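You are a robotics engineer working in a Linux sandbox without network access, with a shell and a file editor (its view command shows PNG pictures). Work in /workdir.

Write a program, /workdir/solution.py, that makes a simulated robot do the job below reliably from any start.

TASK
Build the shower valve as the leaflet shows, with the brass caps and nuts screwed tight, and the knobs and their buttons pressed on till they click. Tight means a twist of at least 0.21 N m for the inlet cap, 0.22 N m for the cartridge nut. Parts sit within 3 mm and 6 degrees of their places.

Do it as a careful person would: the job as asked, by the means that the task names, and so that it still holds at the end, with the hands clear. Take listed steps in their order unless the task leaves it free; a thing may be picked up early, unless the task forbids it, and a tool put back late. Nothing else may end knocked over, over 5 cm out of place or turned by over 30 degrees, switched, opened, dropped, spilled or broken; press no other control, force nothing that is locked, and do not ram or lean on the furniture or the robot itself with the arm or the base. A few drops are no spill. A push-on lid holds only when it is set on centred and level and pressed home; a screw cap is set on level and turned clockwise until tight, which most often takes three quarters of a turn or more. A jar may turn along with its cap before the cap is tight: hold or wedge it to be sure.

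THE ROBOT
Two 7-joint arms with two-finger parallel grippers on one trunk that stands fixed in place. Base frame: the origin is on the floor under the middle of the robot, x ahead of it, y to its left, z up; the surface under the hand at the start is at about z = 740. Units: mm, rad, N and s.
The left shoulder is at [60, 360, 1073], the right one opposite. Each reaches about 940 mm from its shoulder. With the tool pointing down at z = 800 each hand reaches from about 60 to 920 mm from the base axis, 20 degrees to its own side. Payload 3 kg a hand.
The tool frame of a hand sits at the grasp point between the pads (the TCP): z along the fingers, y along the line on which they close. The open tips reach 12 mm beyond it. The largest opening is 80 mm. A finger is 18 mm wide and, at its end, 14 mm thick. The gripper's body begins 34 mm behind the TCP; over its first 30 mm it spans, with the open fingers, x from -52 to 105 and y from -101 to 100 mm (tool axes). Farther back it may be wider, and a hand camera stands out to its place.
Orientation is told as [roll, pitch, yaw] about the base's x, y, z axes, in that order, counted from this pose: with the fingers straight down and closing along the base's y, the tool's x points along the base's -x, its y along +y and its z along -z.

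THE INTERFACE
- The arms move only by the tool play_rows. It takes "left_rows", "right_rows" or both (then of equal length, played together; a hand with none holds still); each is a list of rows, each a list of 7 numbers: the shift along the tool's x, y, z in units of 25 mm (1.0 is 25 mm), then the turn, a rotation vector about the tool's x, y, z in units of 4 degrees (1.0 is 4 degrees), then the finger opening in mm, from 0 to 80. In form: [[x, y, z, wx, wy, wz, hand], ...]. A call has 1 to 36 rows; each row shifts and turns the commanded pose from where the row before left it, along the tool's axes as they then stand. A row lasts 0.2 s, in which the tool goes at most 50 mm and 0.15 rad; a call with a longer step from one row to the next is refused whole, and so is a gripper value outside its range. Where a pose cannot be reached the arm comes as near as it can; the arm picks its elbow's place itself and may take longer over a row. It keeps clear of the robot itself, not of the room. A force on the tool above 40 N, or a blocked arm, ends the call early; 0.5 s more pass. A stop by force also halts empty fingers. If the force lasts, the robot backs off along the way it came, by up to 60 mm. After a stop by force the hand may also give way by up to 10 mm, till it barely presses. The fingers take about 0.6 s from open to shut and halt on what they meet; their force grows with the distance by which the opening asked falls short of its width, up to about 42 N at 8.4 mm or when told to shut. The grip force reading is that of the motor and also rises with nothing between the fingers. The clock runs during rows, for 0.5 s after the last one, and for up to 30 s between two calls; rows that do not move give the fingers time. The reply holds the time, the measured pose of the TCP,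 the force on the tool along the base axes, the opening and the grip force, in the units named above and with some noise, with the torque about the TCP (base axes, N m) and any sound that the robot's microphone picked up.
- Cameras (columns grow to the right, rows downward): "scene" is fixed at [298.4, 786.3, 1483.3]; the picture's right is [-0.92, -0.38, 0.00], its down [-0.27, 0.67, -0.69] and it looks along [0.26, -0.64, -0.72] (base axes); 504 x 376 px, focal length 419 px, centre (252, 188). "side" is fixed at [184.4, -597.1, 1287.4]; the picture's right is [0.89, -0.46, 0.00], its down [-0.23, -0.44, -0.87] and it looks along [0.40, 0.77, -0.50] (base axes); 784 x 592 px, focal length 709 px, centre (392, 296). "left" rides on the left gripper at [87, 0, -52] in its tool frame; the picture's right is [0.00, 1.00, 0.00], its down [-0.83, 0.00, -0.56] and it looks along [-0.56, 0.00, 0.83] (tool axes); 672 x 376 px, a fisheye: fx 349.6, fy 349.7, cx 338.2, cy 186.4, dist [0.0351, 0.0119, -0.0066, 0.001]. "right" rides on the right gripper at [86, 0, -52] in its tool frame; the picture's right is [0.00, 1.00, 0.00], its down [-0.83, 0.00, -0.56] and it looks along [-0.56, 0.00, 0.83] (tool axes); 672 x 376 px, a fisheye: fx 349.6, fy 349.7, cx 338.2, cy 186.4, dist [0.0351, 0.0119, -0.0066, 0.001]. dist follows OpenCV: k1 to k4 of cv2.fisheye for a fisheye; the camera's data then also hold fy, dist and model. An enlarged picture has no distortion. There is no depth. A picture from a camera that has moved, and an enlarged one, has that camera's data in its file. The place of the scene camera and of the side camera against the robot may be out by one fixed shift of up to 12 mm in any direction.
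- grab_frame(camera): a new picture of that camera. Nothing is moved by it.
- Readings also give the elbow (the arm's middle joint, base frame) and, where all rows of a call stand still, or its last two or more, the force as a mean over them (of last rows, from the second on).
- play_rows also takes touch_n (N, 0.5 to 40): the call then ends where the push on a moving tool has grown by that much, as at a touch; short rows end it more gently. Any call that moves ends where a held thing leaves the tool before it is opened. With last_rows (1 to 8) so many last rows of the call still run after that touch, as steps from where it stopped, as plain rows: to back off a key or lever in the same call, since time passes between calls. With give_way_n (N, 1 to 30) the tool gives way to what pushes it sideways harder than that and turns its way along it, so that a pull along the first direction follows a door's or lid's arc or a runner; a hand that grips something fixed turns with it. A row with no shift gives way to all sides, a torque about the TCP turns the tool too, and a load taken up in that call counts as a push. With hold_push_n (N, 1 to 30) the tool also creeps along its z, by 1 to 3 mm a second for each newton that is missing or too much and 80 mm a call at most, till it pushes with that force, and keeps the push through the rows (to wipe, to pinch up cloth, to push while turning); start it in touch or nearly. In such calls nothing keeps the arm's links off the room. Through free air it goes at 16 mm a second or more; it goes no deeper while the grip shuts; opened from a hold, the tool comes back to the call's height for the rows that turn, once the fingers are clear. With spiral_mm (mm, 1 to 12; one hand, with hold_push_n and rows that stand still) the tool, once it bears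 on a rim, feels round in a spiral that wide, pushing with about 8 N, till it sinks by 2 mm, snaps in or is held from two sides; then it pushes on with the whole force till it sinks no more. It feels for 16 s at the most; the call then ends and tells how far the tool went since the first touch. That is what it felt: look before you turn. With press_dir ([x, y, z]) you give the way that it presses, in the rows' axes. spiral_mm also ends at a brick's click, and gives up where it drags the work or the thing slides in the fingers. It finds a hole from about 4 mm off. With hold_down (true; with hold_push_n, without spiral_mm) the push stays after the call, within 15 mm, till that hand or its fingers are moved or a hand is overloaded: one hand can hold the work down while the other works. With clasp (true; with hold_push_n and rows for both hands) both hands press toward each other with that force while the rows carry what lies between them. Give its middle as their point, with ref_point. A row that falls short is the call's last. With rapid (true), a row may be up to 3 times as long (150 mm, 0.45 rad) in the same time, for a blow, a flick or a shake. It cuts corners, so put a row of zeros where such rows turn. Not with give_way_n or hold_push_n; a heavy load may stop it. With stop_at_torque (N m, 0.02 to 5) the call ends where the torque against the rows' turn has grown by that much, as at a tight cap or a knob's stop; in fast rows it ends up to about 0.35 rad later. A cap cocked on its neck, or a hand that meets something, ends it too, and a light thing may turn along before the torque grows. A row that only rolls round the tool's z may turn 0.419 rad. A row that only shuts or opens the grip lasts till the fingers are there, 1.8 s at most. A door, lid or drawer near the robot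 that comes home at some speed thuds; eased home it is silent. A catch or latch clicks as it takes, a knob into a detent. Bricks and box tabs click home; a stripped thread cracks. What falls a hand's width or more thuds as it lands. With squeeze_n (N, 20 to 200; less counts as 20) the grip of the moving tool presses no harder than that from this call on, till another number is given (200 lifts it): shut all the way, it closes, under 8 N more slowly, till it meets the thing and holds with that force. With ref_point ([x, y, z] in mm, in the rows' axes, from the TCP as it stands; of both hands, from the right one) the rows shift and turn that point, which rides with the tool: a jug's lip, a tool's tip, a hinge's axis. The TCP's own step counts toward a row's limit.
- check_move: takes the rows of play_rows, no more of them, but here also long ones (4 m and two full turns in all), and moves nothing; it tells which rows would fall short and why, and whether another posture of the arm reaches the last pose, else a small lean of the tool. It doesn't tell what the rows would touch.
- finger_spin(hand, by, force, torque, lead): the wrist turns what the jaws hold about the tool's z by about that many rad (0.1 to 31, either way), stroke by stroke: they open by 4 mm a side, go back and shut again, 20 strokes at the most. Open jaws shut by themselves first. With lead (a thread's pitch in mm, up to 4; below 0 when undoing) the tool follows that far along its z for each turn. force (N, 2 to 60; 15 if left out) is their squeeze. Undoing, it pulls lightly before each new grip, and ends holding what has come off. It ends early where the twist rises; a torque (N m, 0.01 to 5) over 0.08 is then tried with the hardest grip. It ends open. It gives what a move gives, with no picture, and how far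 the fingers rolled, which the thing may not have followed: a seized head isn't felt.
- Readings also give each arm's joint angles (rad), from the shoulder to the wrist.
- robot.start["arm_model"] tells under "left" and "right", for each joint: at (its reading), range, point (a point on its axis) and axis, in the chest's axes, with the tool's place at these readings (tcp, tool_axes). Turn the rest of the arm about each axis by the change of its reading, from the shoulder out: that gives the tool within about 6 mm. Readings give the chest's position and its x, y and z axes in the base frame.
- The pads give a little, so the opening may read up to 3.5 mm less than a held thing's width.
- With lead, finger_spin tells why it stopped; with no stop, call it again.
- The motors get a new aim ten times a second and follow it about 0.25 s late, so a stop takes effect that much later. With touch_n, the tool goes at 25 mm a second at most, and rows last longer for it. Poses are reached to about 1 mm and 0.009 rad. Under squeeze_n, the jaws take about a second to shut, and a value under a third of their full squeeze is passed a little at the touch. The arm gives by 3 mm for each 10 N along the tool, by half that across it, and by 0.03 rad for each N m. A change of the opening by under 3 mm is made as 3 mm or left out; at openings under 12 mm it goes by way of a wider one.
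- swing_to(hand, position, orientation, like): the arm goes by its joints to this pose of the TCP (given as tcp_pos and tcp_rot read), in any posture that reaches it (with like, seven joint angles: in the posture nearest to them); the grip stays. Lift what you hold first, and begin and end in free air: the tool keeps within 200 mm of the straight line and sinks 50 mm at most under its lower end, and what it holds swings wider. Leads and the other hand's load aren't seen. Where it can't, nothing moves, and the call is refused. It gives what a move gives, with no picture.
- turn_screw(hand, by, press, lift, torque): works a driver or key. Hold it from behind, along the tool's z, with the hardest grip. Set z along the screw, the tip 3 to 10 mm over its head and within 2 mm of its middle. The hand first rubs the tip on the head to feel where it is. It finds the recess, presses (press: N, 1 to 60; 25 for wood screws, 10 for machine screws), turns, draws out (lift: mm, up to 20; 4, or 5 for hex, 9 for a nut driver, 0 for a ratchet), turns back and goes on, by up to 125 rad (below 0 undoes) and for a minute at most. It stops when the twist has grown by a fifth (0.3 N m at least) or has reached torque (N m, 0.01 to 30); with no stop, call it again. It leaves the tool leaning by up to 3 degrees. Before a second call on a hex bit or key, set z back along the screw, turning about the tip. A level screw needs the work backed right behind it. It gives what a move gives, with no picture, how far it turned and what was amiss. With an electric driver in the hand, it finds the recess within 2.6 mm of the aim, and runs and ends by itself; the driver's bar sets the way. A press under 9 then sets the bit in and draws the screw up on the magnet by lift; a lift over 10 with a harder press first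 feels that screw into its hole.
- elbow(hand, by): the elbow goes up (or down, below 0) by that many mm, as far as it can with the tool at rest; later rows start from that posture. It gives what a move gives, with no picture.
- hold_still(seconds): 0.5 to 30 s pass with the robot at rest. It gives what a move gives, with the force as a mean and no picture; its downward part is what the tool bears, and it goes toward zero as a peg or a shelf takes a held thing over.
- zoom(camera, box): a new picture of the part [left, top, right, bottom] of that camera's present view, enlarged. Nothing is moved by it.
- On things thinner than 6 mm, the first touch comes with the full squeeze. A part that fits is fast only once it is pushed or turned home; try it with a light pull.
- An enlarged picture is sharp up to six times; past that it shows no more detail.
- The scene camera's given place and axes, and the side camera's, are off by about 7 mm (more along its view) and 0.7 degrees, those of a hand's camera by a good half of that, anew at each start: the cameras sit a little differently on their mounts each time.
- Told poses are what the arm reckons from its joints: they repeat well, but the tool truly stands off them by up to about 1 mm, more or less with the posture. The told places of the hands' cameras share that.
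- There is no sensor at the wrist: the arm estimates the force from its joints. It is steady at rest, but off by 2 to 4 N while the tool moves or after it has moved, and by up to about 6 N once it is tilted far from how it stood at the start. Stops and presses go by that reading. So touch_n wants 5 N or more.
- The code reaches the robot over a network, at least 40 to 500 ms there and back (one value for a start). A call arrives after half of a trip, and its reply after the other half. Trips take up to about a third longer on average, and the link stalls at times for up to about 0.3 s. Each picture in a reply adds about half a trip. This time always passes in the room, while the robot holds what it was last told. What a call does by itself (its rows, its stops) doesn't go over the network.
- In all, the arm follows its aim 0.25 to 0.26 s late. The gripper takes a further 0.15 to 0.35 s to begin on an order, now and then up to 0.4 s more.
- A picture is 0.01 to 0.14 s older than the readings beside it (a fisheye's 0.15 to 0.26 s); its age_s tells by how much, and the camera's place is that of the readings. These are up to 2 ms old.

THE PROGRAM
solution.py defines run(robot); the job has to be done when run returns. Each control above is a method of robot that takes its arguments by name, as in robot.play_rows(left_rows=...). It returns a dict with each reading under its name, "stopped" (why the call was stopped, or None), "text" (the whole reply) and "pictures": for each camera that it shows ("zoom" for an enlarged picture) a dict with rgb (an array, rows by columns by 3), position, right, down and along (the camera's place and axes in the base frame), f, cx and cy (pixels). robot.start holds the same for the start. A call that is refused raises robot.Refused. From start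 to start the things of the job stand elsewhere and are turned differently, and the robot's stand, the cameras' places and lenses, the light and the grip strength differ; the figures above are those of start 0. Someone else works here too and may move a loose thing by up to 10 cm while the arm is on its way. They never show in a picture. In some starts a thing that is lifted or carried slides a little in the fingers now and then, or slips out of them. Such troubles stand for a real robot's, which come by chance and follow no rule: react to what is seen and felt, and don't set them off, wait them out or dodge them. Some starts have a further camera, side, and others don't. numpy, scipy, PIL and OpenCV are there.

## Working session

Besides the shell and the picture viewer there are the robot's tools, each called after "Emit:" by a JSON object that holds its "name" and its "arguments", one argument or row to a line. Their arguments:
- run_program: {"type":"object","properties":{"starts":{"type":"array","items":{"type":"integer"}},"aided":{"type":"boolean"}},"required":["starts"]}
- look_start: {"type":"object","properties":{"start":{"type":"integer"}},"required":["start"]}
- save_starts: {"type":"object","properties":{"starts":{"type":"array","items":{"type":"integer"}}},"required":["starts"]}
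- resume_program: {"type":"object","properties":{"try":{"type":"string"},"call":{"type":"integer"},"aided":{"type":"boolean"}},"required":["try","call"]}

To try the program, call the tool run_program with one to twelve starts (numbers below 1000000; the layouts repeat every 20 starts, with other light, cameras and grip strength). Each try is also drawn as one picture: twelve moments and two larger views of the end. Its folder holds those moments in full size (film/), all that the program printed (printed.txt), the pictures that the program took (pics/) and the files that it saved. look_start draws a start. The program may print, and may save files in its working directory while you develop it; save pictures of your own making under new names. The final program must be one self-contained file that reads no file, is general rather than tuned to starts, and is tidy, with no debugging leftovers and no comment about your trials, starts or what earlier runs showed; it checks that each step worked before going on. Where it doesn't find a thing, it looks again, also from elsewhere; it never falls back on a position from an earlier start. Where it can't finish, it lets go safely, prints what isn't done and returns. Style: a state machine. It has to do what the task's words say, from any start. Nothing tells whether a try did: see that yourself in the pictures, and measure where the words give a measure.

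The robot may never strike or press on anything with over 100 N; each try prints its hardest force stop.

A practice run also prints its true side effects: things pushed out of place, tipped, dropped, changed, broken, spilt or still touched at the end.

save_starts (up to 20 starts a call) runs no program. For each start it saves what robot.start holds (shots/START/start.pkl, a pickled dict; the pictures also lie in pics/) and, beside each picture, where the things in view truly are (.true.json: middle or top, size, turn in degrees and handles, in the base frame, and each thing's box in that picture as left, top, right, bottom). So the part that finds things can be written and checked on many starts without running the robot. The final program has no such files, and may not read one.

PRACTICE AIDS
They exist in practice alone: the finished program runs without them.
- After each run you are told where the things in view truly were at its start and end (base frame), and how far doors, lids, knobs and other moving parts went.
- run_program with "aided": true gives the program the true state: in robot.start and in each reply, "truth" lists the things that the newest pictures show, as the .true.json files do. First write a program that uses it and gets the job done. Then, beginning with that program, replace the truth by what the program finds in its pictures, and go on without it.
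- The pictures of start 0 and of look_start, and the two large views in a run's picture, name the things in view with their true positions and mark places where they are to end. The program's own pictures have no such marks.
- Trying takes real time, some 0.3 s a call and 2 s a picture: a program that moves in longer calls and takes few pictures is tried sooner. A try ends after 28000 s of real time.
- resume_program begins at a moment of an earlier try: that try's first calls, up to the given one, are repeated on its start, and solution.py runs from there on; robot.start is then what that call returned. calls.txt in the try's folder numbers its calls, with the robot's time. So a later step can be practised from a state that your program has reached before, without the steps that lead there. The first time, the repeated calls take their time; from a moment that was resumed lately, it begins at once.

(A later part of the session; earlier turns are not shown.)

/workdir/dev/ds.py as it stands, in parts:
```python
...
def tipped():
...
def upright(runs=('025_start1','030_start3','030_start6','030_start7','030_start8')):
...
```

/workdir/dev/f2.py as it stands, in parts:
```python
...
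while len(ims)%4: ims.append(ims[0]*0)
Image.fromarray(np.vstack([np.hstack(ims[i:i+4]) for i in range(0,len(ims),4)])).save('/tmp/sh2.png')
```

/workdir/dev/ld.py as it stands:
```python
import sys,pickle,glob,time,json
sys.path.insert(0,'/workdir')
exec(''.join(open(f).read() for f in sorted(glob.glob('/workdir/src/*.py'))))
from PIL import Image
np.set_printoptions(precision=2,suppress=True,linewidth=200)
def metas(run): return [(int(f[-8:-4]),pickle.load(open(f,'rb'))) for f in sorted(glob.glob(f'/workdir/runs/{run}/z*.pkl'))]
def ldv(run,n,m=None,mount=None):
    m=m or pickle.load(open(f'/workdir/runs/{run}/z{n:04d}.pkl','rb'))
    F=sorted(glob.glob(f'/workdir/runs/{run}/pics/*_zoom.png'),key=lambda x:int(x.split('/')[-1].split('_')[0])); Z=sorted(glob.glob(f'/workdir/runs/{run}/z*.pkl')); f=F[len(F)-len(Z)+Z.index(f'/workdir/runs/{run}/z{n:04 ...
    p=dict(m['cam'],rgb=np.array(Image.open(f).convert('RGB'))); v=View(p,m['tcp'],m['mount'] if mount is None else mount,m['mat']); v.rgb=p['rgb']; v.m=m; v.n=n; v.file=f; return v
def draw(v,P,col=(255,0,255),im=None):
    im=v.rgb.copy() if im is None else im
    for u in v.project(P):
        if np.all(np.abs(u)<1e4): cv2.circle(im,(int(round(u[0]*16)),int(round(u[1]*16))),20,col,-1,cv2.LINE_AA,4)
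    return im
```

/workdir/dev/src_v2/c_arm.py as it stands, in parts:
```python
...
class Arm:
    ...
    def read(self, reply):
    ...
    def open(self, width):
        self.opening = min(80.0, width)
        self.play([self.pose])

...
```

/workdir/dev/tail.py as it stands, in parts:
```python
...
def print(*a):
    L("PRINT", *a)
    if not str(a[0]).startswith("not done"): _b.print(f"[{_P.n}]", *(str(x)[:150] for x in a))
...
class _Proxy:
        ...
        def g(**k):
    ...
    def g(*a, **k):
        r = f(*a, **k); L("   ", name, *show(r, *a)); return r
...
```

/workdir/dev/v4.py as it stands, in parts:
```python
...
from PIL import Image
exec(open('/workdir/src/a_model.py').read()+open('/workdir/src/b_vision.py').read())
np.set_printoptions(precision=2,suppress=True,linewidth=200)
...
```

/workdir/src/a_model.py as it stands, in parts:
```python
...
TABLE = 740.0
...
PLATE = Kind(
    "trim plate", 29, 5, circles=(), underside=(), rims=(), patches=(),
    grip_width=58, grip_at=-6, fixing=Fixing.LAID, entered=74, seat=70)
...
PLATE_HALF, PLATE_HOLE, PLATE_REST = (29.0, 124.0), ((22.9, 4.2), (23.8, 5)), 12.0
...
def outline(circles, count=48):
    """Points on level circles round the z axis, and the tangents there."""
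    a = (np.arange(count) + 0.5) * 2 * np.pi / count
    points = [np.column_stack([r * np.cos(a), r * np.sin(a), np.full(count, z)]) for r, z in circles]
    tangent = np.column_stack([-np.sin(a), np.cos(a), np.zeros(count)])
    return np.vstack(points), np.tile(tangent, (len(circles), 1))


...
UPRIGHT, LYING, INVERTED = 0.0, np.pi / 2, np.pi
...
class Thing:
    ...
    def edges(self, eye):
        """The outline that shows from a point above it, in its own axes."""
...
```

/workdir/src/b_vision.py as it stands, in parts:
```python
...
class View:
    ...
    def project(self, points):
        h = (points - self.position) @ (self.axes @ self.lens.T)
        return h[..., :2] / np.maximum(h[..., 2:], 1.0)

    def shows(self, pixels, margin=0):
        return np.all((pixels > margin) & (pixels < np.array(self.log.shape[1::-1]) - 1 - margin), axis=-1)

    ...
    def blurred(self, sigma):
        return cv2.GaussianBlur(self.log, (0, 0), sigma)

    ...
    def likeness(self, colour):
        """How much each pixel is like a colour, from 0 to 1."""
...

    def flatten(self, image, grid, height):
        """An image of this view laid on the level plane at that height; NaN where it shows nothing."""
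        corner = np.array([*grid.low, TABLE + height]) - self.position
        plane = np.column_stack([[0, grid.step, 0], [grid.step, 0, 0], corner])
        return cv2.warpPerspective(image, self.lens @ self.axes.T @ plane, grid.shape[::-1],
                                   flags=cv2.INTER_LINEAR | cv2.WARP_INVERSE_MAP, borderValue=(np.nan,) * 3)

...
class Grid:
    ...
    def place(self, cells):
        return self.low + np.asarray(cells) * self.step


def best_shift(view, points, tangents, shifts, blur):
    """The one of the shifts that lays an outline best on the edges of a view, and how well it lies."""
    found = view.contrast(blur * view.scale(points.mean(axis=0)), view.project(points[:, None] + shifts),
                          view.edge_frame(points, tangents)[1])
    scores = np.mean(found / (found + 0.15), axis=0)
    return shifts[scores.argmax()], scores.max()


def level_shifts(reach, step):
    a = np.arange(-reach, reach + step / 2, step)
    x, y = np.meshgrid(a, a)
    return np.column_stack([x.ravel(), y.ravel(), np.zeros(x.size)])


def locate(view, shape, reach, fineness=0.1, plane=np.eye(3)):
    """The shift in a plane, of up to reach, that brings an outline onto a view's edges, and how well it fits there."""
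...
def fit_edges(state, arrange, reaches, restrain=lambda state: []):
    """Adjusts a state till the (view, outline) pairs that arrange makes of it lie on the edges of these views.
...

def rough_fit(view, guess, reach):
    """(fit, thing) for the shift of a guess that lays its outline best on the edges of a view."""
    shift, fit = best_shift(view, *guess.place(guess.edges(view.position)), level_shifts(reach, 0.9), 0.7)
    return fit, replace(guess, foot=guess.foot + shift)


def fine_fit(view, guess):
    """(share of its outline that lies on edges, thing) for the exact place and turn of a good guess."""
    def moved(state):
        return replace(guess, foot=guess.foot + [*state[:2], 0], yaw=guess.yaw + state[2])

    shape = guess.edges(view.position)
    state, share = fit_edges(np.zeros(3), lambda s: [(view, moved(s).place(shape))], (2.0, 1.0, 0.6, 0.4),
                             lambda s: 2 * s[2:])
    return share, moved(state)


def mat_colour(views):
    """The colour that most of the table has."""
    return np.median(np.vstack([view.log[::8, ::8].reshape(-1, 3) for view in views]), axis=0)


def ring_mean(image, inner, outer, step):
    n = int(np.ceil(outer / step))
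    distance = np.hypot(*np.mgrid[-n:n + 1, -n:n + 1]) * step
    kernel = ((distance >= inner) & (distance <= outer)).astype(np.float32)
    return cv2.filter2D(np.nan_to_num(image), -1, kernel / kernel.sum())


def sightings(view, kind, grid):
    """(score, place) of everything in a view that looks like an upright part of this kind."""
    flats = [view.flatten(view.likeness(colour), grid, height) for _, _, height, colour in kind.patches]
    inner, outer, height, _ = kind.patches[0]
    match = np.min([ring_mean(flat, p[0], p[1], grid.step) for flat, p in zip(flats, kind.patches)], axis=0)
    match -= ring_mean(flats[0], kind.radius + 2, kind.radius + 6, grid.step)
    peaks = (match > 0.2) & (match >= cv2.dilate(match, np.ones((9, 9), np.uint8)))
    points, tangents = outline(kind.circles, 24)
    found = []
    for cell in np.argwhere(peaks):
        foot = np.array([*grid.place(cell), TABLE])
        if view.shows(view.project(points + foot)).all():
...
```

```bash
cut -c1-135 /tmp/bash_jobs.1000/4453c9dfdd4f/stdout; cat /tmp/bash_jobs.1000/4453c9dfdd4f/stderr | tail -5
```

```text
030  648 black knob   0 s0.99 f0.73 c0.78 | chrome kn/0 s0.99 f0.73 v1.0| black kno/1 s0.36 f0.55 v1.0| black kno/2 s0.27 f0.46 v1.0|
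030  631 black knob   0 s0.99 f0.74 c0.79 | chrome kn/0 s0.99 f0.74 v1.0| black kno/1 s0.40 f0.53 v1.0| chrome sl/0 s0.28 f0.57 v1.0|
030  633 black knob   0 s0.91 f0.71 c1.00 | black kno/1 s0.44 f0.50 v1.0| black kno/2 s0.30 f0.43 v1.0|
035  366 black knob   1 s0.94 f0.70 c0.90 | black kno/2 s0.56 f0.55 v1.0| black kno/0 s0.47 f0.53 v1.0|
035  368 black knob   1 s0.88 f0.70 c0.74 | chrome kn/1 s0.88 f0.70 v1.0| check val/2 s0.67 f0.75 v1.0| gauze str/1 s0.57 f0.74 v1.0|
035  393 black knob   2 s0.90 f0.76 c0.98 | black kno/1 s0.46 f0.58 v1.0| black kno/0 s0.42 f0.64 v1.0|
035  396 black knob   2 s0.88 f0.74 c1.00 | black kno/1 s0.46 f0.57 v1.0| black kno/0 s0.46 f0.61 v1.0|
030  729 blue knob bu 0 s0.99 f0.70 c0.98 | blue knob/1 s0.34 f0.46 v1.0| blue knob/2 s0.24 f0.39 v1.0| flow cart/1 s0.21 f0.30 v0.9|
030  736 blue knob bu 0 s1.00 f0.72 c0.95 | blue knob/1 s0.32 f0.52 v1.0| blue knob/2 s0.24 f0.42 v1.0| flow cart/1 s0.19 f0.33 v0.9|
030  388 cartridge nu 0 s1.00 f0.89 c0.53 | stop ring/1 s0.78 f0.74 v1.0| stop ring/0 s0.64 f0.60 v1.0| inlet cap/0 s0.54 f0.61 v1.0|
030  387 cartridge nu 0 s0.99 f0.85 c0.99 | stop ring/1 s0.52 f0.68 v1.0| cartridge/1 s0.42 f0.55 v1.0| inlet cap/1 s0.36 f0.53 v1.0|
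030  464 cartridge nu 0 s0.98 f0.84 c1.00 | stop ring/1 s0.62 f0.68 v1.0| cartridge/1 s0.51 f0.56 v1.0| inlet cap/2 s0.47 f0.56 v1.0|
025  424 cartridge nu 0 s1.00 f0.89 c0.99 | stop ring/1 s0.67 f0.73 v1.0| stop ring/0 s0.55 f0.57 v1.0| inlet cap/0 s0.42 f0.64 v1.0|
030  446 cartridge nu 0 s0.97 f0.85 c1.00 | stop ring/1 s0.66 f0.67 v1.0| cartridge/1 s0.54 f0.56 v1.0| inlet cap/0 s0.44 f0.58 v1.0|
030  444 cartridge nu 0 s0.98 f0.85 c1.00 | stop ring/1 s0.70 f0.68 v1.0| cartridge/1 s0.55 f0.57 v1.0| inlet cap/1 s0.40 f0.54 v1.0|
030  484 cartridge nu 0 s0.99 f0.86 c1.00 | stop ring/1 s0.62 f0.68 v1.0| cartridge/1 s0.56 f0.56 v1.0| inlet cap/0 s0.46 f0.58 v1.0|
025  482 cartridge nu 0 s1.00 f0.88 c0.47 | inlet cap/0 s0.42 f0.59 v1.0| inlet cap/1 s0.41 f0.57 v1.0| cartridge/1 s0.38 f0.56 v1.0|
036  112 cartridge nu 1 s0.90 f0.73 c0.81 | stop ring/1 s0.69 f0.68 v1.0| check val/2 s0.60 f0.72 v1.0| inlet cap/1 s0.55 f0.50 v1.0|
037  213 cartridge nu 1 s0.94 f0.64 c1.00 | stop ring/1 s0.75 f0.61 v1.0| stop ring/0 s0.39 f0.49 v1.0| cartridge/0 s0.38 f0.49 v1.0|
036  114 cartridge nu 1 s0.93 f0.74 c0.94 | stop ring/1 s0.70 f0.75 v1.0| inlet cap/0 s0.58 f0.68 v1.0| stop ring/0 s0.55 f0.69 v1.0|
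037  215 cartridge nu 1 s0.90 f0.60 c1.00 | inlet cap/1 s0.54 f0.53 v1.0| stop ring/1 s0.44 f0.60 v1.0| stop ring/0 s0.43 f0.50 v1.0|
030  659 cartridge nu 2 s0.88 f0.81 c0.69 | cartridge/0 s0.74 f0.81 v1.0| stop ring/1 s0.55 f0.78 v1.0| inlet cap/2 s0.47 f0.76 v1.0|
030  699 cartridge nu 2 s0.87 f0.73 c0.93 | inlet cap/0 s0.65 f0.76 v1.0| cartridge/0 s0.57 f0.74 v1.0| stop ring/1 s0.55 f0.68 v1.0|
030  682 cartridge nu 2 s0.81 f0.75 c0.94 | inlet cap/0 s0.67 f0.77 v1.0| cartridge/0 s0.58 f0.74 v1.0| stop ring/1 s0.48 f0.68 v1.0|
030  716 cartridge nu 2 s0.82 f0.75 c0.96 | inlet cap/0 s0.65 f0.73 v1.0| cartridge/0 s0.54 f0.74 v1.0| stop ring/1 s0.52 f0.68 v1.0|
037   88 check valve  0 s0.89 f0.83 c1.00 | check val/2 s0.75 f0.82 v1.0| check val/1 s0.49 f0.65 v1.0| gauze str/2 s0.48 f0.60 v1.0|
030  120 check valve  0 s0.88 f0.82 c0.98 | check val/2 s0.70 f0.80 v1.0| gauze str/2 s0.64 f0.67 v1.0| gauze str/1 s0.40 f0.62 v1.0|
030  121 check valve  0 s0.93 f0.83 c1.00 | check val/2 s0.76 f0.81 v1.0| black kno/1 s0.68 f0.51 v0.4| gauze str/0 s0.52 f0.57 v0.5|
025  141 check valve  0 s0.84 f0.80 c0.99 | check val/2 s0.47 f0.78 v1.0| gauze str/2 s0.38 f0.60 v1.0| check val/1 s0.32 f0.60 v1.0|
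037   90 check valve  0 s0.92 f0.85 c1.00 | check val/2 s0.75 f0.83 v1.0| check val/1 s0.36 f0.66 v1.0| gauze str/0 s0.29 f0.64 v1.0|
030  142 check valve  0 s0.88 f0.81 c0.99 | check val/2 s0.54 f0.78 v1.0| gauze str/2 s0.50 f0.62 v1.0| gauze str/0 s0.43 f0.60 v1.0|
030  141 check valve  0 s0.88 f0.84 c0.99 | check val/2 s0.70 f0.82 v1.0| gauze str/2 s0.39 f0.62 v1.0| check val/1 s0.35 f0.65 v1.0|
025  120 check valve  0 s0.88 f0.82 c1.00 | check val/2 s0.72 f0.80 v1.0| gauze str/0 s0.45 f0.58 v1.0| gauze str/2 s0.44 f0.60 v1.0|
037   21 check valve  1 s0.97 f0.84 c1.00 | gauze str/1 s0.49 f0.70 v1.0| gauze str/0 s0.48 f0.71 v1.0| gauze str/2 s0.42 f0.74 v1.0|
037   23 check valve  1 s0.98 f0.83 c1.00 | gauze str/1 s0.51 f0.73 v1.0| gauze str/2 s0.43 f0.70 v1.0| check val/2 s0.42 f0.79 v1.0|
037   48 check valve  2 s0.81 f0.84 c1.00 | gauze str/2 s0.48 f0.55 v1.0| check val/1 s0.44 f0.61 v1.0| gauze str/1 s0.36 f0.54 v1.0|
037   50 check valve  2 s0.78 f0.85 c1.00 | gauze str/2 s0.46 f0.59 v1.0| check val/1 s0.39 f0.60 v1.0| gauze str/0 s0.35 f0.59 v1.0|
030  658 chrome knob  0 s0.97 f0.62 c1.00 | check val/2 s0.53 f0.58 v1.0| check val/1 s0.36 f0.47 v1.0| gauze str/1 s0.35 f0.43 v1.0|
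030  686 chrome knob  0 s0.94 f0.59 c1.00 | check val/1 s0.46 f0.49 v1.0| check val/2 s0.44 f0.50 v1.0| chrome kn/1 s0.44 f0.45 v1.0|
035  454 chrome knob  1 s0.38 f0.53 c0.79 | gauze str/1 s0.54 f0.70 v1.0| check val/1 s0.53 f0.66 v1.0| gauze str/2 s0.47 f0.62 v1.0|
035  456 chrome knob  1 s0.75 f0.52 c0.93 | check val/1 s0.53 f0.65 v1.0| gauze str/1 s0.53 f0.66 v1.0| gauze str/2 s0.43 f0.60 v1.0|
035  482 chrome knob  2 s0.78 f0.62 c0.88 | check val/1 s0.43 f0.51 v1.0| check val/2 s0.38 f0.53 v1.0| chrome sl/0 s0.34 f0.51 v1.0|
035  484 chrome knob  2 s0.81 f0.66 c0.99 | chrome kn/1 s0.34 f0.47 v1.0| check val/1 s0.33 f0.46 v1.0| check val/2 s0.32 f0.49 v1.0|
035  284 chrome sleev 0 s0.97 f0.71 c1.00 | gauze str/1 s0.38 f0.50 v1.0| chrome sl/2 s0.35 f0.43 v1.0| check val/1 s0.30 f0.43 v1.0|
030  536 chrome sleev 0 s0.90 f0.65 c1.00 | gauze str/1 s0.30 f0.47 v1.0| chrome sl/1 s0.29 f0.41 v1.0| chrome kn/1 s0.28 f0.44 v1.0|
030  554 chrome sleev 0 s0.91 f0.62 c1.00 | chrome kn/1 s0.31 f0.43 v1.0| gauze str/1 s0.29 f0.50 v1.0| check val/2 s0.28 f0.47 v1.0|
025  551 chrome sleev 0 s0.98 f0.66 c1.00 | chrome kn/1 s0.36 f0.44 v1.0| chrome sl/2 s0.30 f0.43 v1.0| check val/1 s0.29 f0.42 v1.0|
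035  286 chrome sleev 0 s0.89 f0.64 c0.99 | gauze str/1 s0.39 f0.51 v1.0| chrome kn/1 s0.33 f0.42 v1.0| check val/1 s0.30 f0.42 v1.0|
030  557 chrome sleev 0 s0.94 f0.67 c1.00 | gauze str/1 s0.50 f0.50 v1.0| chrome kn/1 s0.41 f0.45 v1.0| chrome sl/2 s0.35 f0.43 v1.0|
030  574 chrome sleev 0 s0.93 f0.71 c1.00 | gauze str/1 s0.36 f0.52 v1.0| chrome sl/2 s0.28 f0.46 v1.0| check val/1 s0.28 f0.44 v1.0|
025  571 chrome sleev 0 s0.94 f0.66 c1.00 | gauze str/1 s0.36 f0.51 v1.0| chrome kn/1 s0.35 f0.44 v1.0| check val/1 s0.32 f0.46 v1.0|
035  215 chrome sleev 1 s0.39 f0.53 c1.00 | check val/1 s0.56 f0.52 v1.0| gauze str/1 s0.53 f0.53 v1.0| chrome kn/1 s0.47 f0.55 v1.0|
035  217 chrome sleev 1 s0.40 f0.46 c0.95 | check val/1 s0.52 f0.55 v1.0| chrome kn/1 s0.49 f0.59 v1.0| gauze str/1 s0.42 f0.58 v1.0|
035  243 chrome sleev 2 s0.94 f0.66 c0.79 | gauze str/1 s0.41 f0.56 v1.0| chrome kn/1 s0.40 f0.58 v1.0| check val/1 s0.40 f0.55 v1.0|
035  245 chrome sleev 2 s0.99 f0.67 c0.74 | gauze str/1 s0.41 f0.57 v1.0| check val/2 s0.39 f0.55 v1.0| check val/1 s0.36 f0.57 v1.0|
036  255 flow cartrid 0 s0.41 f0.56 c0.00 | blue knob/1 s0.54 f0.59 v1.0| blue knob/2 s0.42 f0.58 v1.0| blue knob/0 s0.42 f0.58 v1.0|
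036  257 flow cartrid 0 s0.84 f0.55 c0.80 | blue knob/1 s0.46 f0.57 v1.0| blue knob/0 s0.42 f0.57 v1.0| blue knob/2 s0.37 f0.54 v1.0|
030  362 flow cartrid 0 s0.82 f0.55 c0.80 | blue knob/1 s0.69 f0.54 v1.0| blue knob/2 s0.64 f0.53 v1.0| blue knob/0 s0.60 f0.55 v1.0|
030  361 flow cartrid 0 s0.79 f0.55 c0.80 | blue knob/1 s0.53 f0.57 v1.0| blue knob/0 s0.45 f0.58 v1.0| blue knob/2 s0.42 f0.55 v1.0|
025  400 flow cartrid 0 s0.84 f0.55 c0.78 | blue knob/1 s0.47 f0.54 v1.0| blue knob/2 s0.37 f0.53 v1.0| blue knob/0 s0.32 f0.54 v1.0|
036  228 flow cartrid 1 s0.66 f0.64 c0.92 | blue knob/1 s0.52 f0.67 v1.0| blue knob/0 s0.39 f0.66 v1.0| blue knob/2 s0.31 f0.65 v1.0|
036  230 flow cartrid 1 s0.68 f0.65 c0.96 | blue knob/1 s0.56 f0.65 v1.0| blue knob/0 s0.39 f0.65 v1.0| blue knob/2 s0.35 f0.65 v1.0|
037  187 gauze strain 0 s0.89 f0.70 c0.99 | gauze str/1 s0.54 f0.62 v1.0| check val/1 s0.41 f0.56 v1.0| gauze str/2 s0.35 f0.55 v1.0|
030  162 gauze strain 0 s0.46 f0.72 c1.00 | check val/1 s0.59 f0.54 v1.0| check val/2 s0.53 f0.51 v1.0| gauze str/1 s0.50 f0.59 v1.0|
030  161 gauze strain 0 s0.85 f0.75 c0.98 | check val/2 s0.51 f0.49 v1.0| gauze str/2 s0.45 f0.58 v1.0| gauze str/1 s0.44 f0.59 v1.0|
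025  185 gauze strain 0 s0.84 f0.73 c1.00 | gauze str/1 s0.44 f0.59 v1.0| gauze str/2 s0.43 f0.55 v1.0| check val/1 s0.32 f0.54 v1.0|
037  190 gauze strain 0 s0.83 f0.72 c0.99 | gauze str/1 s0.41 f0.60 v1.0| gauze str/2 s0.41 f0.55 v1.0| check val/1 s0.38 f0.57 v1.0|
030  182 gauze strain 0 s0.48 f0.71 c1.00 | chrome sl/1 s0.55 f0.36 v0.6| chrome kn/1 s0.55 f0.43 v1.0| gauze str/1 s0.44 f0.59 v1.0|
030  182 gauze strain 0 s0.86 f0.75 c0.99 | gauze str/1 s0.41 f0.61 v1.0| gauze str/2 s0.40 f0.58 v1.0| check val/1 s0.34 f0.57 v1.0|
025  164 gauze strain 0 s0.83 f0.74 c0.99 | gauze str/2 s0.51 f0.56 v1.0| gauze str/1 s0.42 f0.56 v1.0| check val/1 s0.39 f0.53 v1.0|
037  115 gauze strain 1 s1.00 f0.76 c0.98 | check val/1 s0.57 f0.61 v1.0| gauze str/0 s0.47 f0.60 v1.0| gauze str/2 s0.46 f0.58 v1.0|
037  117 gauze strain 1 s0.97 f0.78 c0.98 | gauze str/2 s0.58 f0.63 v1.0| gauze str/0 s0.55 f0.68 v1.0| check val/1 s0.53 f0.62 v1.0|
037  145 gauze strain 2 s0.86 f0.77 c0.31 | check val/2 s0.80 f0.73 v1.0| gauze str/0 s0.77 f0.70 v1.0| gauze str/1 s0.65 f0.64 v1.0|
037  148 gauze strain 2 s1.00 f0.76 c0.23 | gauze str/0 s0.89 f0.72 v1.0| check val/2 s0.75 f0.70 v1.0| gauze str/1 s0.65 f0.67 v1.0|
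035  147 inlet cap    0 s1.00 f0.78 c1.00 | cartridge/2 s0.51 f0.62 v1.0| inlet cap/1 s0.35 f0.53 v1.0| inlet cap/2 s0.30 f0.45 v1.0|
030  221 inlet cap    0 s1.00 f0.85 c0.99 | stop ring/0 s0.58 f0.51 v1.0| cartridge/2 s0.57 f0.63 v1.0| inlet cap/1 s0.46 f0.56 v1.0|
030  202 inlet cap    0 s0.98 f0.79 c1.00 | cartridge/2 s0.44 f0.65 v1.0| inlet cap/1 s0.38 f0.55 v1.0| stop ring/1 s0.30 f0.53 v1.0|
025  264 inlet cap    0 s0.98 f0.82 c0.99 | cartridge/2 s0.50 f0.61 v1.0| stop ring/1 s0.50 f0.53 v1.0| inlet cap/1 s0.30 f0.54 v1.0|
025  294 inlet cap    0 s1.00 f0.81 c1.00 | cartridge/2 s0.50 f0.63 v1.0| stop ring/1 s0.42 f0.51 v1.0| inlet cap/1 s0.38 f0.56 v1.0|
035  149 inlet cap    0 s1.00 f0.80 c1.00 | cartridge/2 s0.51 f0.60 v1.0| inlet cap/1 s0.41 f0.55 v1.0| stop ring/1 s0.41 f0.47 v1.0|
030  278 inlet cap    0 s1.00 f0.85 c0.87 | cartridge/2 s0.54 f0.62 v1.0| stop ring/0 s0.53 f0.49 v1.0| stop ring/1 s0.53 f0.55 v1.0|
030  271 inlet cap    0 s0.98 f0.78 c0.99 | cartridge/2 s0.44 f0.60 v1.0| inlet cap/1 s0.31 f0.52 v1.0| stop ring/1 s0.30 f0.47 v1.0|
025  206 inlet cap    0 s1.00 f0.81 c0.99 | cartridge/2 s0.60 f0.65 v1.0| inlet cap/1 s0.49 f0.55 v1.0| cartridge/1 s0.42 f0.45 v1.0|
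025  281 inlet cap    0 s0.30 f0.44 c0.27 | cartridge/0 s0.92 f0.52 v0.5| stop ring/1 s0.62 f0.66 v0.8| stop ring/0 s0.50 f0.47 v0.9|
025  312 inlet cap    0 s1.00 f0.84 c0.98 | stop ring/1 s0.48 f0.56 v1.0| cartridge/2 s0.45 f0.62 v1.0| inlet cap/1 s0.41 f0.56 v1.0|
035   80 inlet cap    1 s0.53 f0.64 c0.49 | stop ring/1 s0.77 f0.73 v1.0| inlet cap/2 s0.58 f0.63 v1.0| inlet cap/0 s0.50 f0.72 v1.0|
035   82 inlet cap    1 s0.89 f0.65 c0.92 | stop ring/1 s0.81 f0.69 v1.0| inlet cap/2 s0.62 f0.61 v1.0| inlet cap/0 s0.60 f0.68 v1.0|
035  107 inlet cap    2 s0.88 f0.75 c0.76 | stop ring/1 s0.70 f0.65 v1.0| inlet cap/0 s0.44 f0.81 v1.0| inlet cap/1 s0.38 f0.56 v1.0|
035  109 inlet cap    2 s0.86 f0.78 c0.62 | stop ring/1 s0.62 f0.71 v1.0| stop ring/0 s0.57 f0.55 v1.0| inlet cap/0 s0.52 f0.81 v1.0|
030  712 red knob but 0 s1.00 f0.78 c0.99 | red knob /1 s0.29 f0.54 v1.0| red knob /2 s0.19 f0.44 v1.0| thermosta/1 s0.18 f0.36 v0.9|
030  704 red knob but 0 s0.96 f0.70 c1.00 | red knob /1 s0.35 f0.59 v1.0| red knob /2 s0.20 f0.42 v1.0| thermosta/1 s0.18 f0.39 v0.9|
037  342 red knob but 1 s0.93 f0.65 c0.85 | red knob /2 s0.39 f0.60 v1.0| thermosta/1 s0.32 f0.44 v1.0| red knob /0 s0.24 f0.59 v1.0|
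037  409 red knob but 1 s0.71 f0.74 c0.99 | red knob /0 s0.41 f0.65 v1.0| red knob /2 s0.31 f0.59 v1.0|
037  344 red knob but 1 s0.74 f0.76 c0.94 | red knob /2 s0.53 f0.60 v1.0| thermosta/1 s0.30 f0.42 v1.0| red knob /0 s0.25 f0.63 v1.0|
037  411 red knob but 1 s0.90 f0.75 c1.00 | red knob /0 s0.33 f0.57 v1.0| thermosta/1 s0.28 f0.41 v0.9| red knob /2 s0.20 f0.54 v1.0|
037  369 red knob but 2 s1.00 f0.66 c1.00 | red knob /0 s0.56 f0.71 v1.0| red knob /1 s0.52 f0.61 v1.0| thermosta/1 s0.34 f0.42 v1.0|
037  371 red knob but 2 s0.93 f0.67 c1.00 | red knob /0 s0.60 f0.72 v1.0| red knob /1 s0.55 f0.61 v1.0| thermosta/1 s0.35 f0.42 v1.0|
035  334 stop ring    0 s0.90 f0.83 c0.84 | stop ring/1 s0.55 f0.68 v1.0| inlet cap/0 s0.52 f0.61 v1.0| inlet cap/2 s0.33 f0.59 v1.0|
037  272 stop ring    0 s0.97 f0.83 c0.84 | stop ring/1 s0.48 f0.67 v1.0| inlet cap/0 s0.35 f0.59 v1.0| inlet cap/2 s0.35 f0.59 v1.0|
037  313 stop ring    0 s0.95 f0.82 c0.82 | stop ring/1 s0.56 f0.66 v1.0| inlet cap/0 s0.50 f0.59 v1.0| inlet cap/2 s0.38 f0.60 v1.0|
030  597 stop ring    0 s0.94 f0.83 c1.00 | stop ring/1 s0.52 f0.68 v1.0| cartridge/1 s0.29 f0.39 v1.0| inlet cap/2 s0.28 f0.54 v1.0|
030  613 stop ring    0 s0.93 f0.81 c0.90 | stop ring/1 s0.50 f0.66 v1.0| inlet cap/2 s0.30 f0.55 v1.0| cartridge/1 s0.26 f0.39 v1.0|
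035  336 stop ring    0 s0.94 f0.83 c0.88 | inlet cap/0 s0.56 f0.63 v1.0| stop ring/1 s0.45 f0.68 v1.0| inlet cap/2 s0.39 f0.60 v1.0|
037  274 stop ring    0 s0.97 f0.83 c0.87 | stop ring/1 s0.55 f0.69 v1.0| inlet cap/0 s0.52 f0.59 v1.0| inlet cap/2 s0.37 f0.60 v1.0|
037  315 stop ring    0 s0.96 f0.82 c0.85 | stop ring/1 s0.62 f0.67 v1.0| inlet cap/0 s0.56 f0.60 v1.0| inlet cap/2 s0.43 f0.61 v1.0|
036  148 stop ring    1 s0.94 f0.81 c0.67 | stop ring/0 s0.40 f0.61 v1.0| cartridge/1 s0.39 f0.39 v1.0| inlet cap/1 s0.28 f0.43 v1.0|
037  244 stop ring    1 s0.94 f0.79 c0.67 | stop ring/0 s0.42 f0.60 v1.0| cartridge/1 s0.36 f0.39 v1.0| inlet cap/1 s0.31 f0.44 v1.0|
036  150 stop ring    1 s0.89 f0.77 c0.60 | stop ring/0 s0.42 f0.59 v1.0| cartridge/1 s0.34 f0.37 v1.0| inlet cap/1 s0.26 f0.39 v1.0|
037  246 stop ring    1 s0.91 f0.78 c0.58 | stop ring/0 s0.42 f0.59 v1.0| cartridge/1 s0.33 f0.36 v1.0| inlet cap/1 s0.31 f0.38 v1.0|
036   85 thermostat c 0 s0.74 f0.54 c0.83 | red knob /1 s0.50 f0.52 v1.0| red knob /2 s0.43 f0.49 v1.0| thermosta/1 s0.33 f0.38 v1.0|
030  336 thermostat c 0 s0.85 f0.60 c0.83 | red knob /0 s0.73 f0.57 v1.0| red knob /2 s0.69 f0.53 v1.0| red knob /1 s0.66 f0.59 v1.0|
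030  329 thermostat c 0 s0.78 f0.55 c0.83 | gauze str/1 s0.55 f0.57 v1.0| red knob /1 s0.49 f0.54 v1.0| red knob /2 s0.40 f0.52 v1.0|
025  376 thermostat c 0 s0.79 f0.56 c0.82 | gauze str/1 s0.53 f0.57 v1.0| red knob /1 s0.47 f0.54 v1.0| red knob /2 s0.45 f0.52 v1.0|
036   87 thermostat c 0 s0.74 f0.56 c0.83 | gauze str/1 s0.46 f0.53 v1.0| red knob /1 s0.42 f0.52 v1.0| red knob /2 s0.35 f0.49 v1.0|
036   59 thermostat c 1 s0.74 f0.76 c0.99 | red knob /1 s0.60 f0.67 v1.0| red knob /2 s0.43 f0.70 v1.0| red knob /0 s0.25 f0.67 v1.0|
036   61 thermostat c 1 s0.59 f0.70 c0.98 | red knob /1 s0.51 f0.67 v1.0| red knob /0 s0.47 f0.70 v1.0| red knob /2 s0.45 f0.69 v1.0|
```

```bash
cd /workdir/dev && python3 - <<'E'
s=open('/workdir/src/b_vision.py').read()
a=s.index('def rough_fit('); b=s.index('def mat_colour(')
s=s[:a]+'''def rough_fit(view, guess, reach):
    """(fit, thing) for the shift of a guess that lays its outline best on the edges of a view."""
    shift, fit = best_shift(view, *guess.place(guess.edges(view.position)), level_shifts(reach, 0.9), 0.7)
    thing = replace(guess, foot=guess.foot + shift)
    return fit * looks_right(view, thing), thing


def fine_fit(view, guess):
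    """(share of its outline that lies on edges, thing) for the exact place and turn of a good guess."""
    def moved(state):
        return replace(guess, foot=guess.foot + [*state[:2], 0], yaw=guess.yaw + state[2])

    shape = guess.edges(view.position)
    reaches = (2.0, 1.0, 0.5) if guess.tilt == LYING or guess.kind is PLATE else (0.6, 0.4)
    state, share = fit_edges(locate(view, guess.place(shape), 2)[0], lambda s: [(view, moved(s).place(shape))],
                             reaches, lambda s: 2 * s[2:])
    return share * looks_right(view, moved(state)), moved(state)


def looks_right(view, thing):
    """From 0 to 1: whether a thing is in view, has its colours and has mat round it."""
    kind = thing.kind
    if kind is PLATE:
        return 1.0
    hull = view.project(thing.hull())
    middle, corners = hull.mean(axis=0), hull[cv2.convexHull(hull.astype(np.float32), returnPoints=False)[:, 0]]
    tests = [view.shows(hull).mean() / 0.7, view.amount("mat", middle + 1.15 * (corners - middle)) / 0.6]
    if thing.tilt == UPRIGHT:
        rings = [(outer, height, colour, 0.45) for _, outer, height, colour in kind.patches]
    else:
        rings = [(0.7 * kind.radius, kind.middle, kind.patches[0][3], 0.2)]
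    tests += [view.amount(colour, view.project(thing.place(outline([(radius, height)]))[0])) / enough
              for radius, height, colour, enough in rings]
    return min(1.0, *tests)


def recognise(view, expected):
    """How a part really stands or lies near the place where it is expected; None if no such part is there."""
    kind = expected.kind
    if kind is PLATE:
        standing = [replace(expected, foot=np.array([*expected.foot[:2], TABLE + z])) for z in (PLATE_REST, 0)]
    else:
        standing = [replace(expected, tilt=tilt) for tilt in ((UPRIGHT, INVERTED) if kind.underside else (UPRIGHT,))]
    lying = [replace(expected, tilt=LYING, yaw=expected.yaw + turn) for turn in np.arange(-24, 24) * np.pi / 24 if kind.rims]
    for reach, enough in ((8, 0.7), (27, 0.5)):
        rough = sorted((rough_fit(view, guess, reach) for guess in lying), key=lambda fit: -fit[0])[:8]
        rough += [rough_fit(view, guess, reach) for guess in standing]
        share, thing = max((fine_fit(view, guess) for _, guess in rough), key=lambda fit: fit[0])
        if share > enough:
            return thing
    return None


'''+s[b:]
s=s.replace('''    def flatten(self''','''    def amount(self, colour, pixels):
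        """The mean likeness of some pixels to a colour."""
        return cv2.remap(self.likeness(colour), pixels.astype(np.float32)[None], None, cv2.INTER_LINEAR,
                         borderMode=cv2.BORDER_REPLICATE).mean()

    def flatten(self''')
open('/workdir/src/b_vision.py','w').write(s)
E
cat > f5.py <<'E'
from ds import *
import ld
S=tipped()+upright()
S=S[int(sys.argv[1])::2]; out=[]
_ff=fine_fit
def ff(v,g):
    r=_ff(v,g); LOG.append(r); return r
ld.fine_fit=ff
for run,n,kind,e,true in S:
    v=ldv(run,n); LOG=[]; t0=time.time()
    r=recognise(v,replace(e,tilt=0.0,yaw=e.yaw+0.065))
    best={t:max([s for s,x in LOG if x.tilt==t],default=0) for t in (0,LYING,INVERTED)}
    ok=r is not None and r.tilt==true
    dy=(r.yaw-e.yaw+np.pi)%(2*np.pi)-np.pi if ok and true==LYING else 0
    oth=max(s for t,s in best.items() if t!=true)
    if not ok or abs(dy)>0.2 or best[true]<0.75 or best[true]-oth<0.2: print(f"{'ok ' if ok else 'BAD'} {run[:3]}{run[-1]} {n:4} {kind.name[:12]:12} {true:.1f}",np.array(list(best.values())),f"dyaw {dy:.2f}",r and (r.foot-e.foot)[:2],f"{time.time()-t0:.1f}s")
E
export OMP_NUM_THREADS=1 OPENBLAS_NUM_THREADS=1; (python3 f5.py 0 & python3 f5.py 1; wait) 2>&1 | sort -k4,5
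```

```text
ok  0251  120 check valve  0.0 [0.9  0.46 0.73] dyaw 0.00 [-0.12  0.63] 0.5s
ok  0251  141 check valve  0.0 [0.83 0.34 0.68] dyaw 0.00 [-1.72 -1.61] 0.4s
ok  0303  120 check valve  0.0 [0.88 0.41 0.7 ] dyaw 0.00 [ 0.11 -1.3 ] 0.4s
ok  0303  142 check valve  0.0 [0.86 0.49 0.7 ] dyaw 0.00 [ 0.28 -0.58] 0.5s
ok  0306  121 check valve  0.0 [0.9  0.41 0.77] dyaw 0.00 [-0.65  0.22] 0.5s
ok  0306  141 check valve  0.0 [0.85 0.39 0.74] dyaw 0.00 [ 0.54 -0.26] 0.4s
ok  0307  121 check valve  0.0 [0.92 0.49 0.74] dyaw 0.00 [ 0.82 -0.8 ] 0.5s
ok  0307  141 check valve  0.0 [0.88 0.39 0.71] dyaw 0.00 [ 0.47 -0.03] 0.5s
ok  0308  121 check valve  0.0 [0.88 0.4  0.7 ] dyaw 0.00 [-1.24  0.45] 0.4s
ok  0308  143 check valve  0.0 [0.88 0.34 0.75] dyaw 0.00 [-0.31 -0.57] 0.4s
ok  0372   88 check valve  0.0 [0.89 0.46 0.74] dyaw 0.00 [0.89 1.31] 0.5s
ok  0372   90 check valve  0.0 [0.92 0.4  0.74] dyaw 0.00 [1.12 1.91] 0.5s
BAD 0352  215 chrome sleev 1.6 [0.42 0.47 0.33] dyaw 0.00 None 2.3s
ok  0352  217 chrome sleev 1.6 [0.35 0.68 0.31] dyaw 0.01 [-14.23  -0.66] 2.4s
BAD 0306  393 flow cartrid 0.0 [0.11 0.39 0.  ] dyaw 0.00 None 3.9s
BAD 0362  255 flow cartrid 0.0 [0.08 0.43 0.  ] dyaw 0.00 None 3.7s
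ok  0362  228 flow cartrid 1.6 [0.02 0.67 0.  ] dyaw -0.03 [ 1.97 -0.99] 3.5s
ok  0362  230 flow cartrid 1.6 [0.01 0.71 0.  ] dyaw -0.04 [ 1.93 -0.75] 0.6s
BAD 0251  281 inlet cap    0.0 [0.   0.23 0.22] dyaw 0.00 None 2.0s
ok  0352   80 inlet cap    1.6 [0.83 1.   0.53] dyaw 0.01 [-0.39  1.74] 0.4s
ok  0372  409 red knob but 1.6 [0.5  0.72 0.4 ] dyaw 3.13 [-9.84  2.89] 2.0s
ok  0372  411 red knob but 1.6 [0.32 0.9  0.31] dyaw 3.14 [-10.15   3.01] 0.4s
ok  0362   61 thermostat c 1.6 [0.   0.59 0.  ] dyaw 0.02 [-2.21  0.23] 3.3s
ok  0362   87 thermostat c 0.0 [0.74 0.33 0.  ] dyaw 0.00 [-1.05 -0.51] 0.6s
```

```bash
cd /workdir/dev && cat > f6.py <<'E'
from ds import *
ims=[]
for run,n,kind,e,true in tipped()+upright():
    if kind.height>60 and true==0:
        v=ldv(run,n); g=replace(e,tilt=0.0); sh,f=best_shift(v,*g.place(g.edges(v.position)),level_shifts(8,0.9),0.7); g=replace(g,foot=g.foot+sh); s,t=fine_fit(v,g)
        px=v.project(t.place(outline([(3,64)]))[0]); hull=v.project(t.hull()); mid=hull.mean(0); c=hull[cv2.convexHull(hull.astype(np.float32),returnPoints=False)[:,0]]
        d=cv2.remap(v.blurred(1.0)-v.mat,px.astype(np.float32)[None],None,1)[0].mean(0)
        print(run,n,kind.name[:6],'%.2f'%s,'grey %.2f black %.2f'%(v.amount('grey',px),v.amount('black',px)),'mat %.2f'%v.amount('mat',mid+1.15*(c-mid)),d[1].round(2),(d[[0,2]]-d[1]),sh)
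        if s<0.5: ims.append(draw(v,t.place(t.edges(v.position))[0]))
Image.fromarray(np.hstack(ims)).save('/tmp/sh2.png')
E
python3 f6.py
```

```text
036_start22 85 thermo 0.76 grey 0.95 black 0.00 mat 1.00 -0.26 [0.21 0.08] [-1.7  0.1  0. ]
036_start22 87 thermo 0.76 grey 0.95 black 0.00 mat 1.00 -0.13 [0.21 0.09] [-1.7 -0.8  0. ]
036_start22 255 flow c 0.04 grey 0.05 black 0.00 mat 0.93 -0.41 [-0.14  0.46] [5.5 2.8 0. ]
036_start22 257 flow c 0.81 grey 0.99 black 0.00 mat 1.00 -0.09 [0.22 0.09] [0.1 0.1 0. ]
025_start1 376 thermo 0.81 grey 1.00 black 0.00 mat 1.00 -0.24 [0.26 0.09] [ 1.  -0.8  0. ]
025_start1 400 flow c 0.83 grey 1.00 black 0.00 mat 1.00 -0.22 [0.26 0.09] [ 0.1 -0.8  0. ]
030_start3 336 thermo 0.86 grey 0.99 black 0.01 mat 1.00 -0.3 [0.26 0.09] [ 1.  -0.8  0. ]
030_start3 362 flow c 0.78 grey 1.00 black 0.00 mat 1.00 -0.27 [0.26 0.08] [ 0.1 -1.7  0. ]
030_start6 368 thermo 0.86 grey 0.98 black 0.02 mat 1.00 -0.31 [0.26 0.11] [ 1.  -0.8  0. ]
030_start6 393 flow c 0.13 grey 0.14 black 0.00 mat 0.93 -0.39 [-0.11  0.5 ] [3.7 3.7 0. ]
030_start7 329 thermo 0.78 grey 1.00 black 0.00 mat 1.00 -0.06 [0.23 0.1 ] [1.  0.1 0. ]
030_start7 361 flow c 0.81 grey 1.00 black 0.00 mat 1.00 -0.15 [0.23 0.1 ] [0.1 0.1 0. ]
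030_start8 343 thermo 0.83 grey 0.79 black 0.21 mat 1.00 -0.42 [0.25 0.09] [1.  0.1 0. ]
030_start8 367 flow c 0.83 grey 0.99 black 0.01 mat 1.00 -0.33 [0.25 0.08] [ 1.  -0.8  0. ]
```

View /tmp/sh2.png

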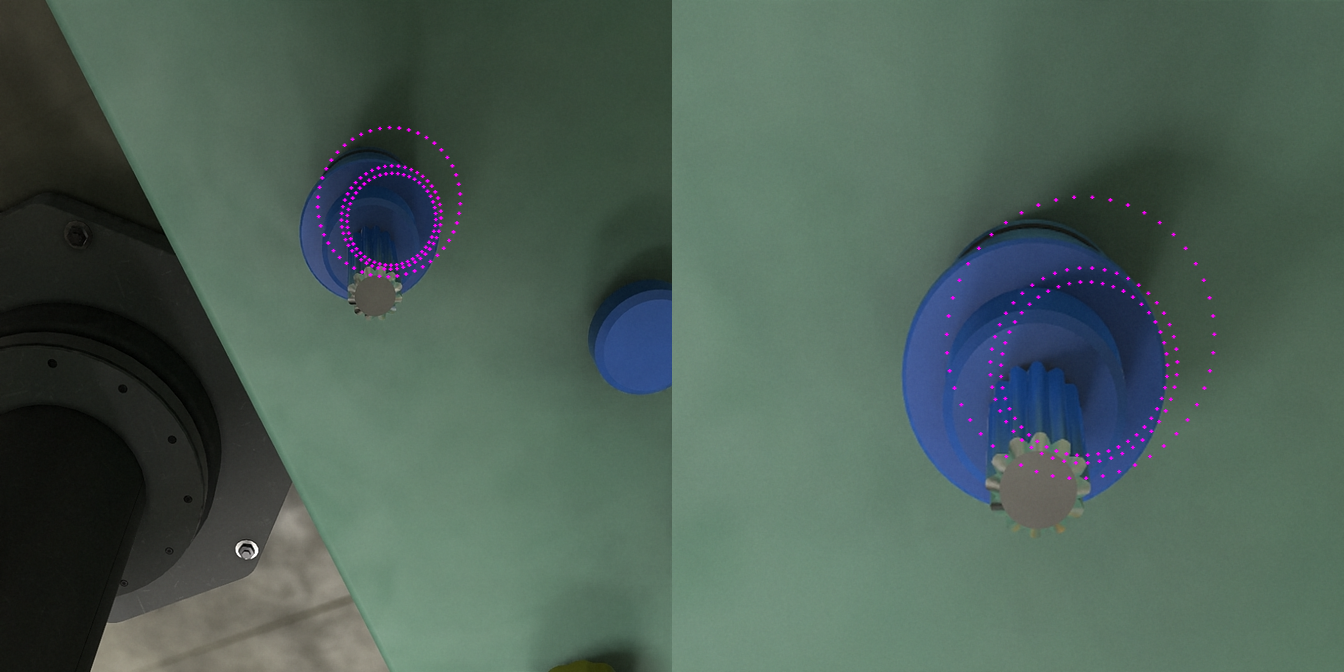

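```bash
cd /workdir/dev && for r in 3.4 3.7 4.0; do sed -i -E "s/circles=\(\(13.54, 26.8\), \(9.03, 37\), \([0-9., ]*\)\)/circles=((13.54, 26.8), (9.03, 37), ($r, 64))/" ../src/a_model.py; echo $r $(python3 f6.py 2>/dev/null | awk '{print $4=="c"?$5:$4}'); done
```

```text
3.4 0.85 0.82 0.88 0.87 0.91 0.91 0.91 0.89 0.94 0.90 0.87 0.90 0.89 0.90
3.7 0.58 0.62 0.70 0.73 0.76 0.78 0.79 0.81 0.76 0.68 0.70 0.72 0.74 0.72
4.0 0.69 0.68 0.74 0.79 0.75 0.79 0.80 0.82 0.82 0.72 0.77 0.78 0.74 0.74
```

```bash
cd /workdir/dev && sed -i -E "s/\(4.0, 64\)\), underside/(3.4, 64)), underside/" ../src/a_model.py && grep -n "3.4, 64" ../src/a_model.py | cut -c1-80; cat s1.py; ls ../runs | tr '\n' ' '; ls ../shots/0 ../shots/0/pics | head -20
```

```text
62:    "thermostat cartridge", 13.4, 64, circles=((13.54, 26.8), (9.03, 37), (3.
from ld import *
run='025_start1'
V=[ldv(run,n,m) for n,m in metas(run) if 269<n<282 and m['state']=='search']
for v in V:
    print(v.n,v.tcp)
    for k in dict.fromkeys(k for k,_ in LEAFLET):
        if k is not PLATE: print('  ',k.name,[(round(float(s),2),p.round()) for s,p in sightings(v,k,AREA) if s>.25])
Image.fromarray(np.hstack([v.rgb for v in V])).save('/workdir/pics/a.png')
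002_start1 003_start1 004_start1 005_start1 006_start1 007_start1 008_start1 009_start0 009_start12 009_start18 009_start3 009_start4 009_start7 010_start1 011_start1 012_start1 013_start1 014_start1 015_start1 016_start1 017_start1 018_start1 019_start1 020_start1 021_start1 022_start1 023_start1 024_start1 025_start1 025_start2 026_start1 027_start1 028_start1 029_start1 030_start0 030_start3 030_start4 030_start6 030_start7 030_start8 031_start1 032_start1 033_start22 033_start27 034_start22 035_start22 036_start22 037_start22 ../shots/0:
pics
start.pkl

../shots/0/pics:
000_left.json
000_left.png
000_left.true.json
000_right.json
000_right.png
000_right.true.json
000_scene.json
000_scene.png
000_scene.true.json
000_side.json
000_side.png
000_side.true.json
```

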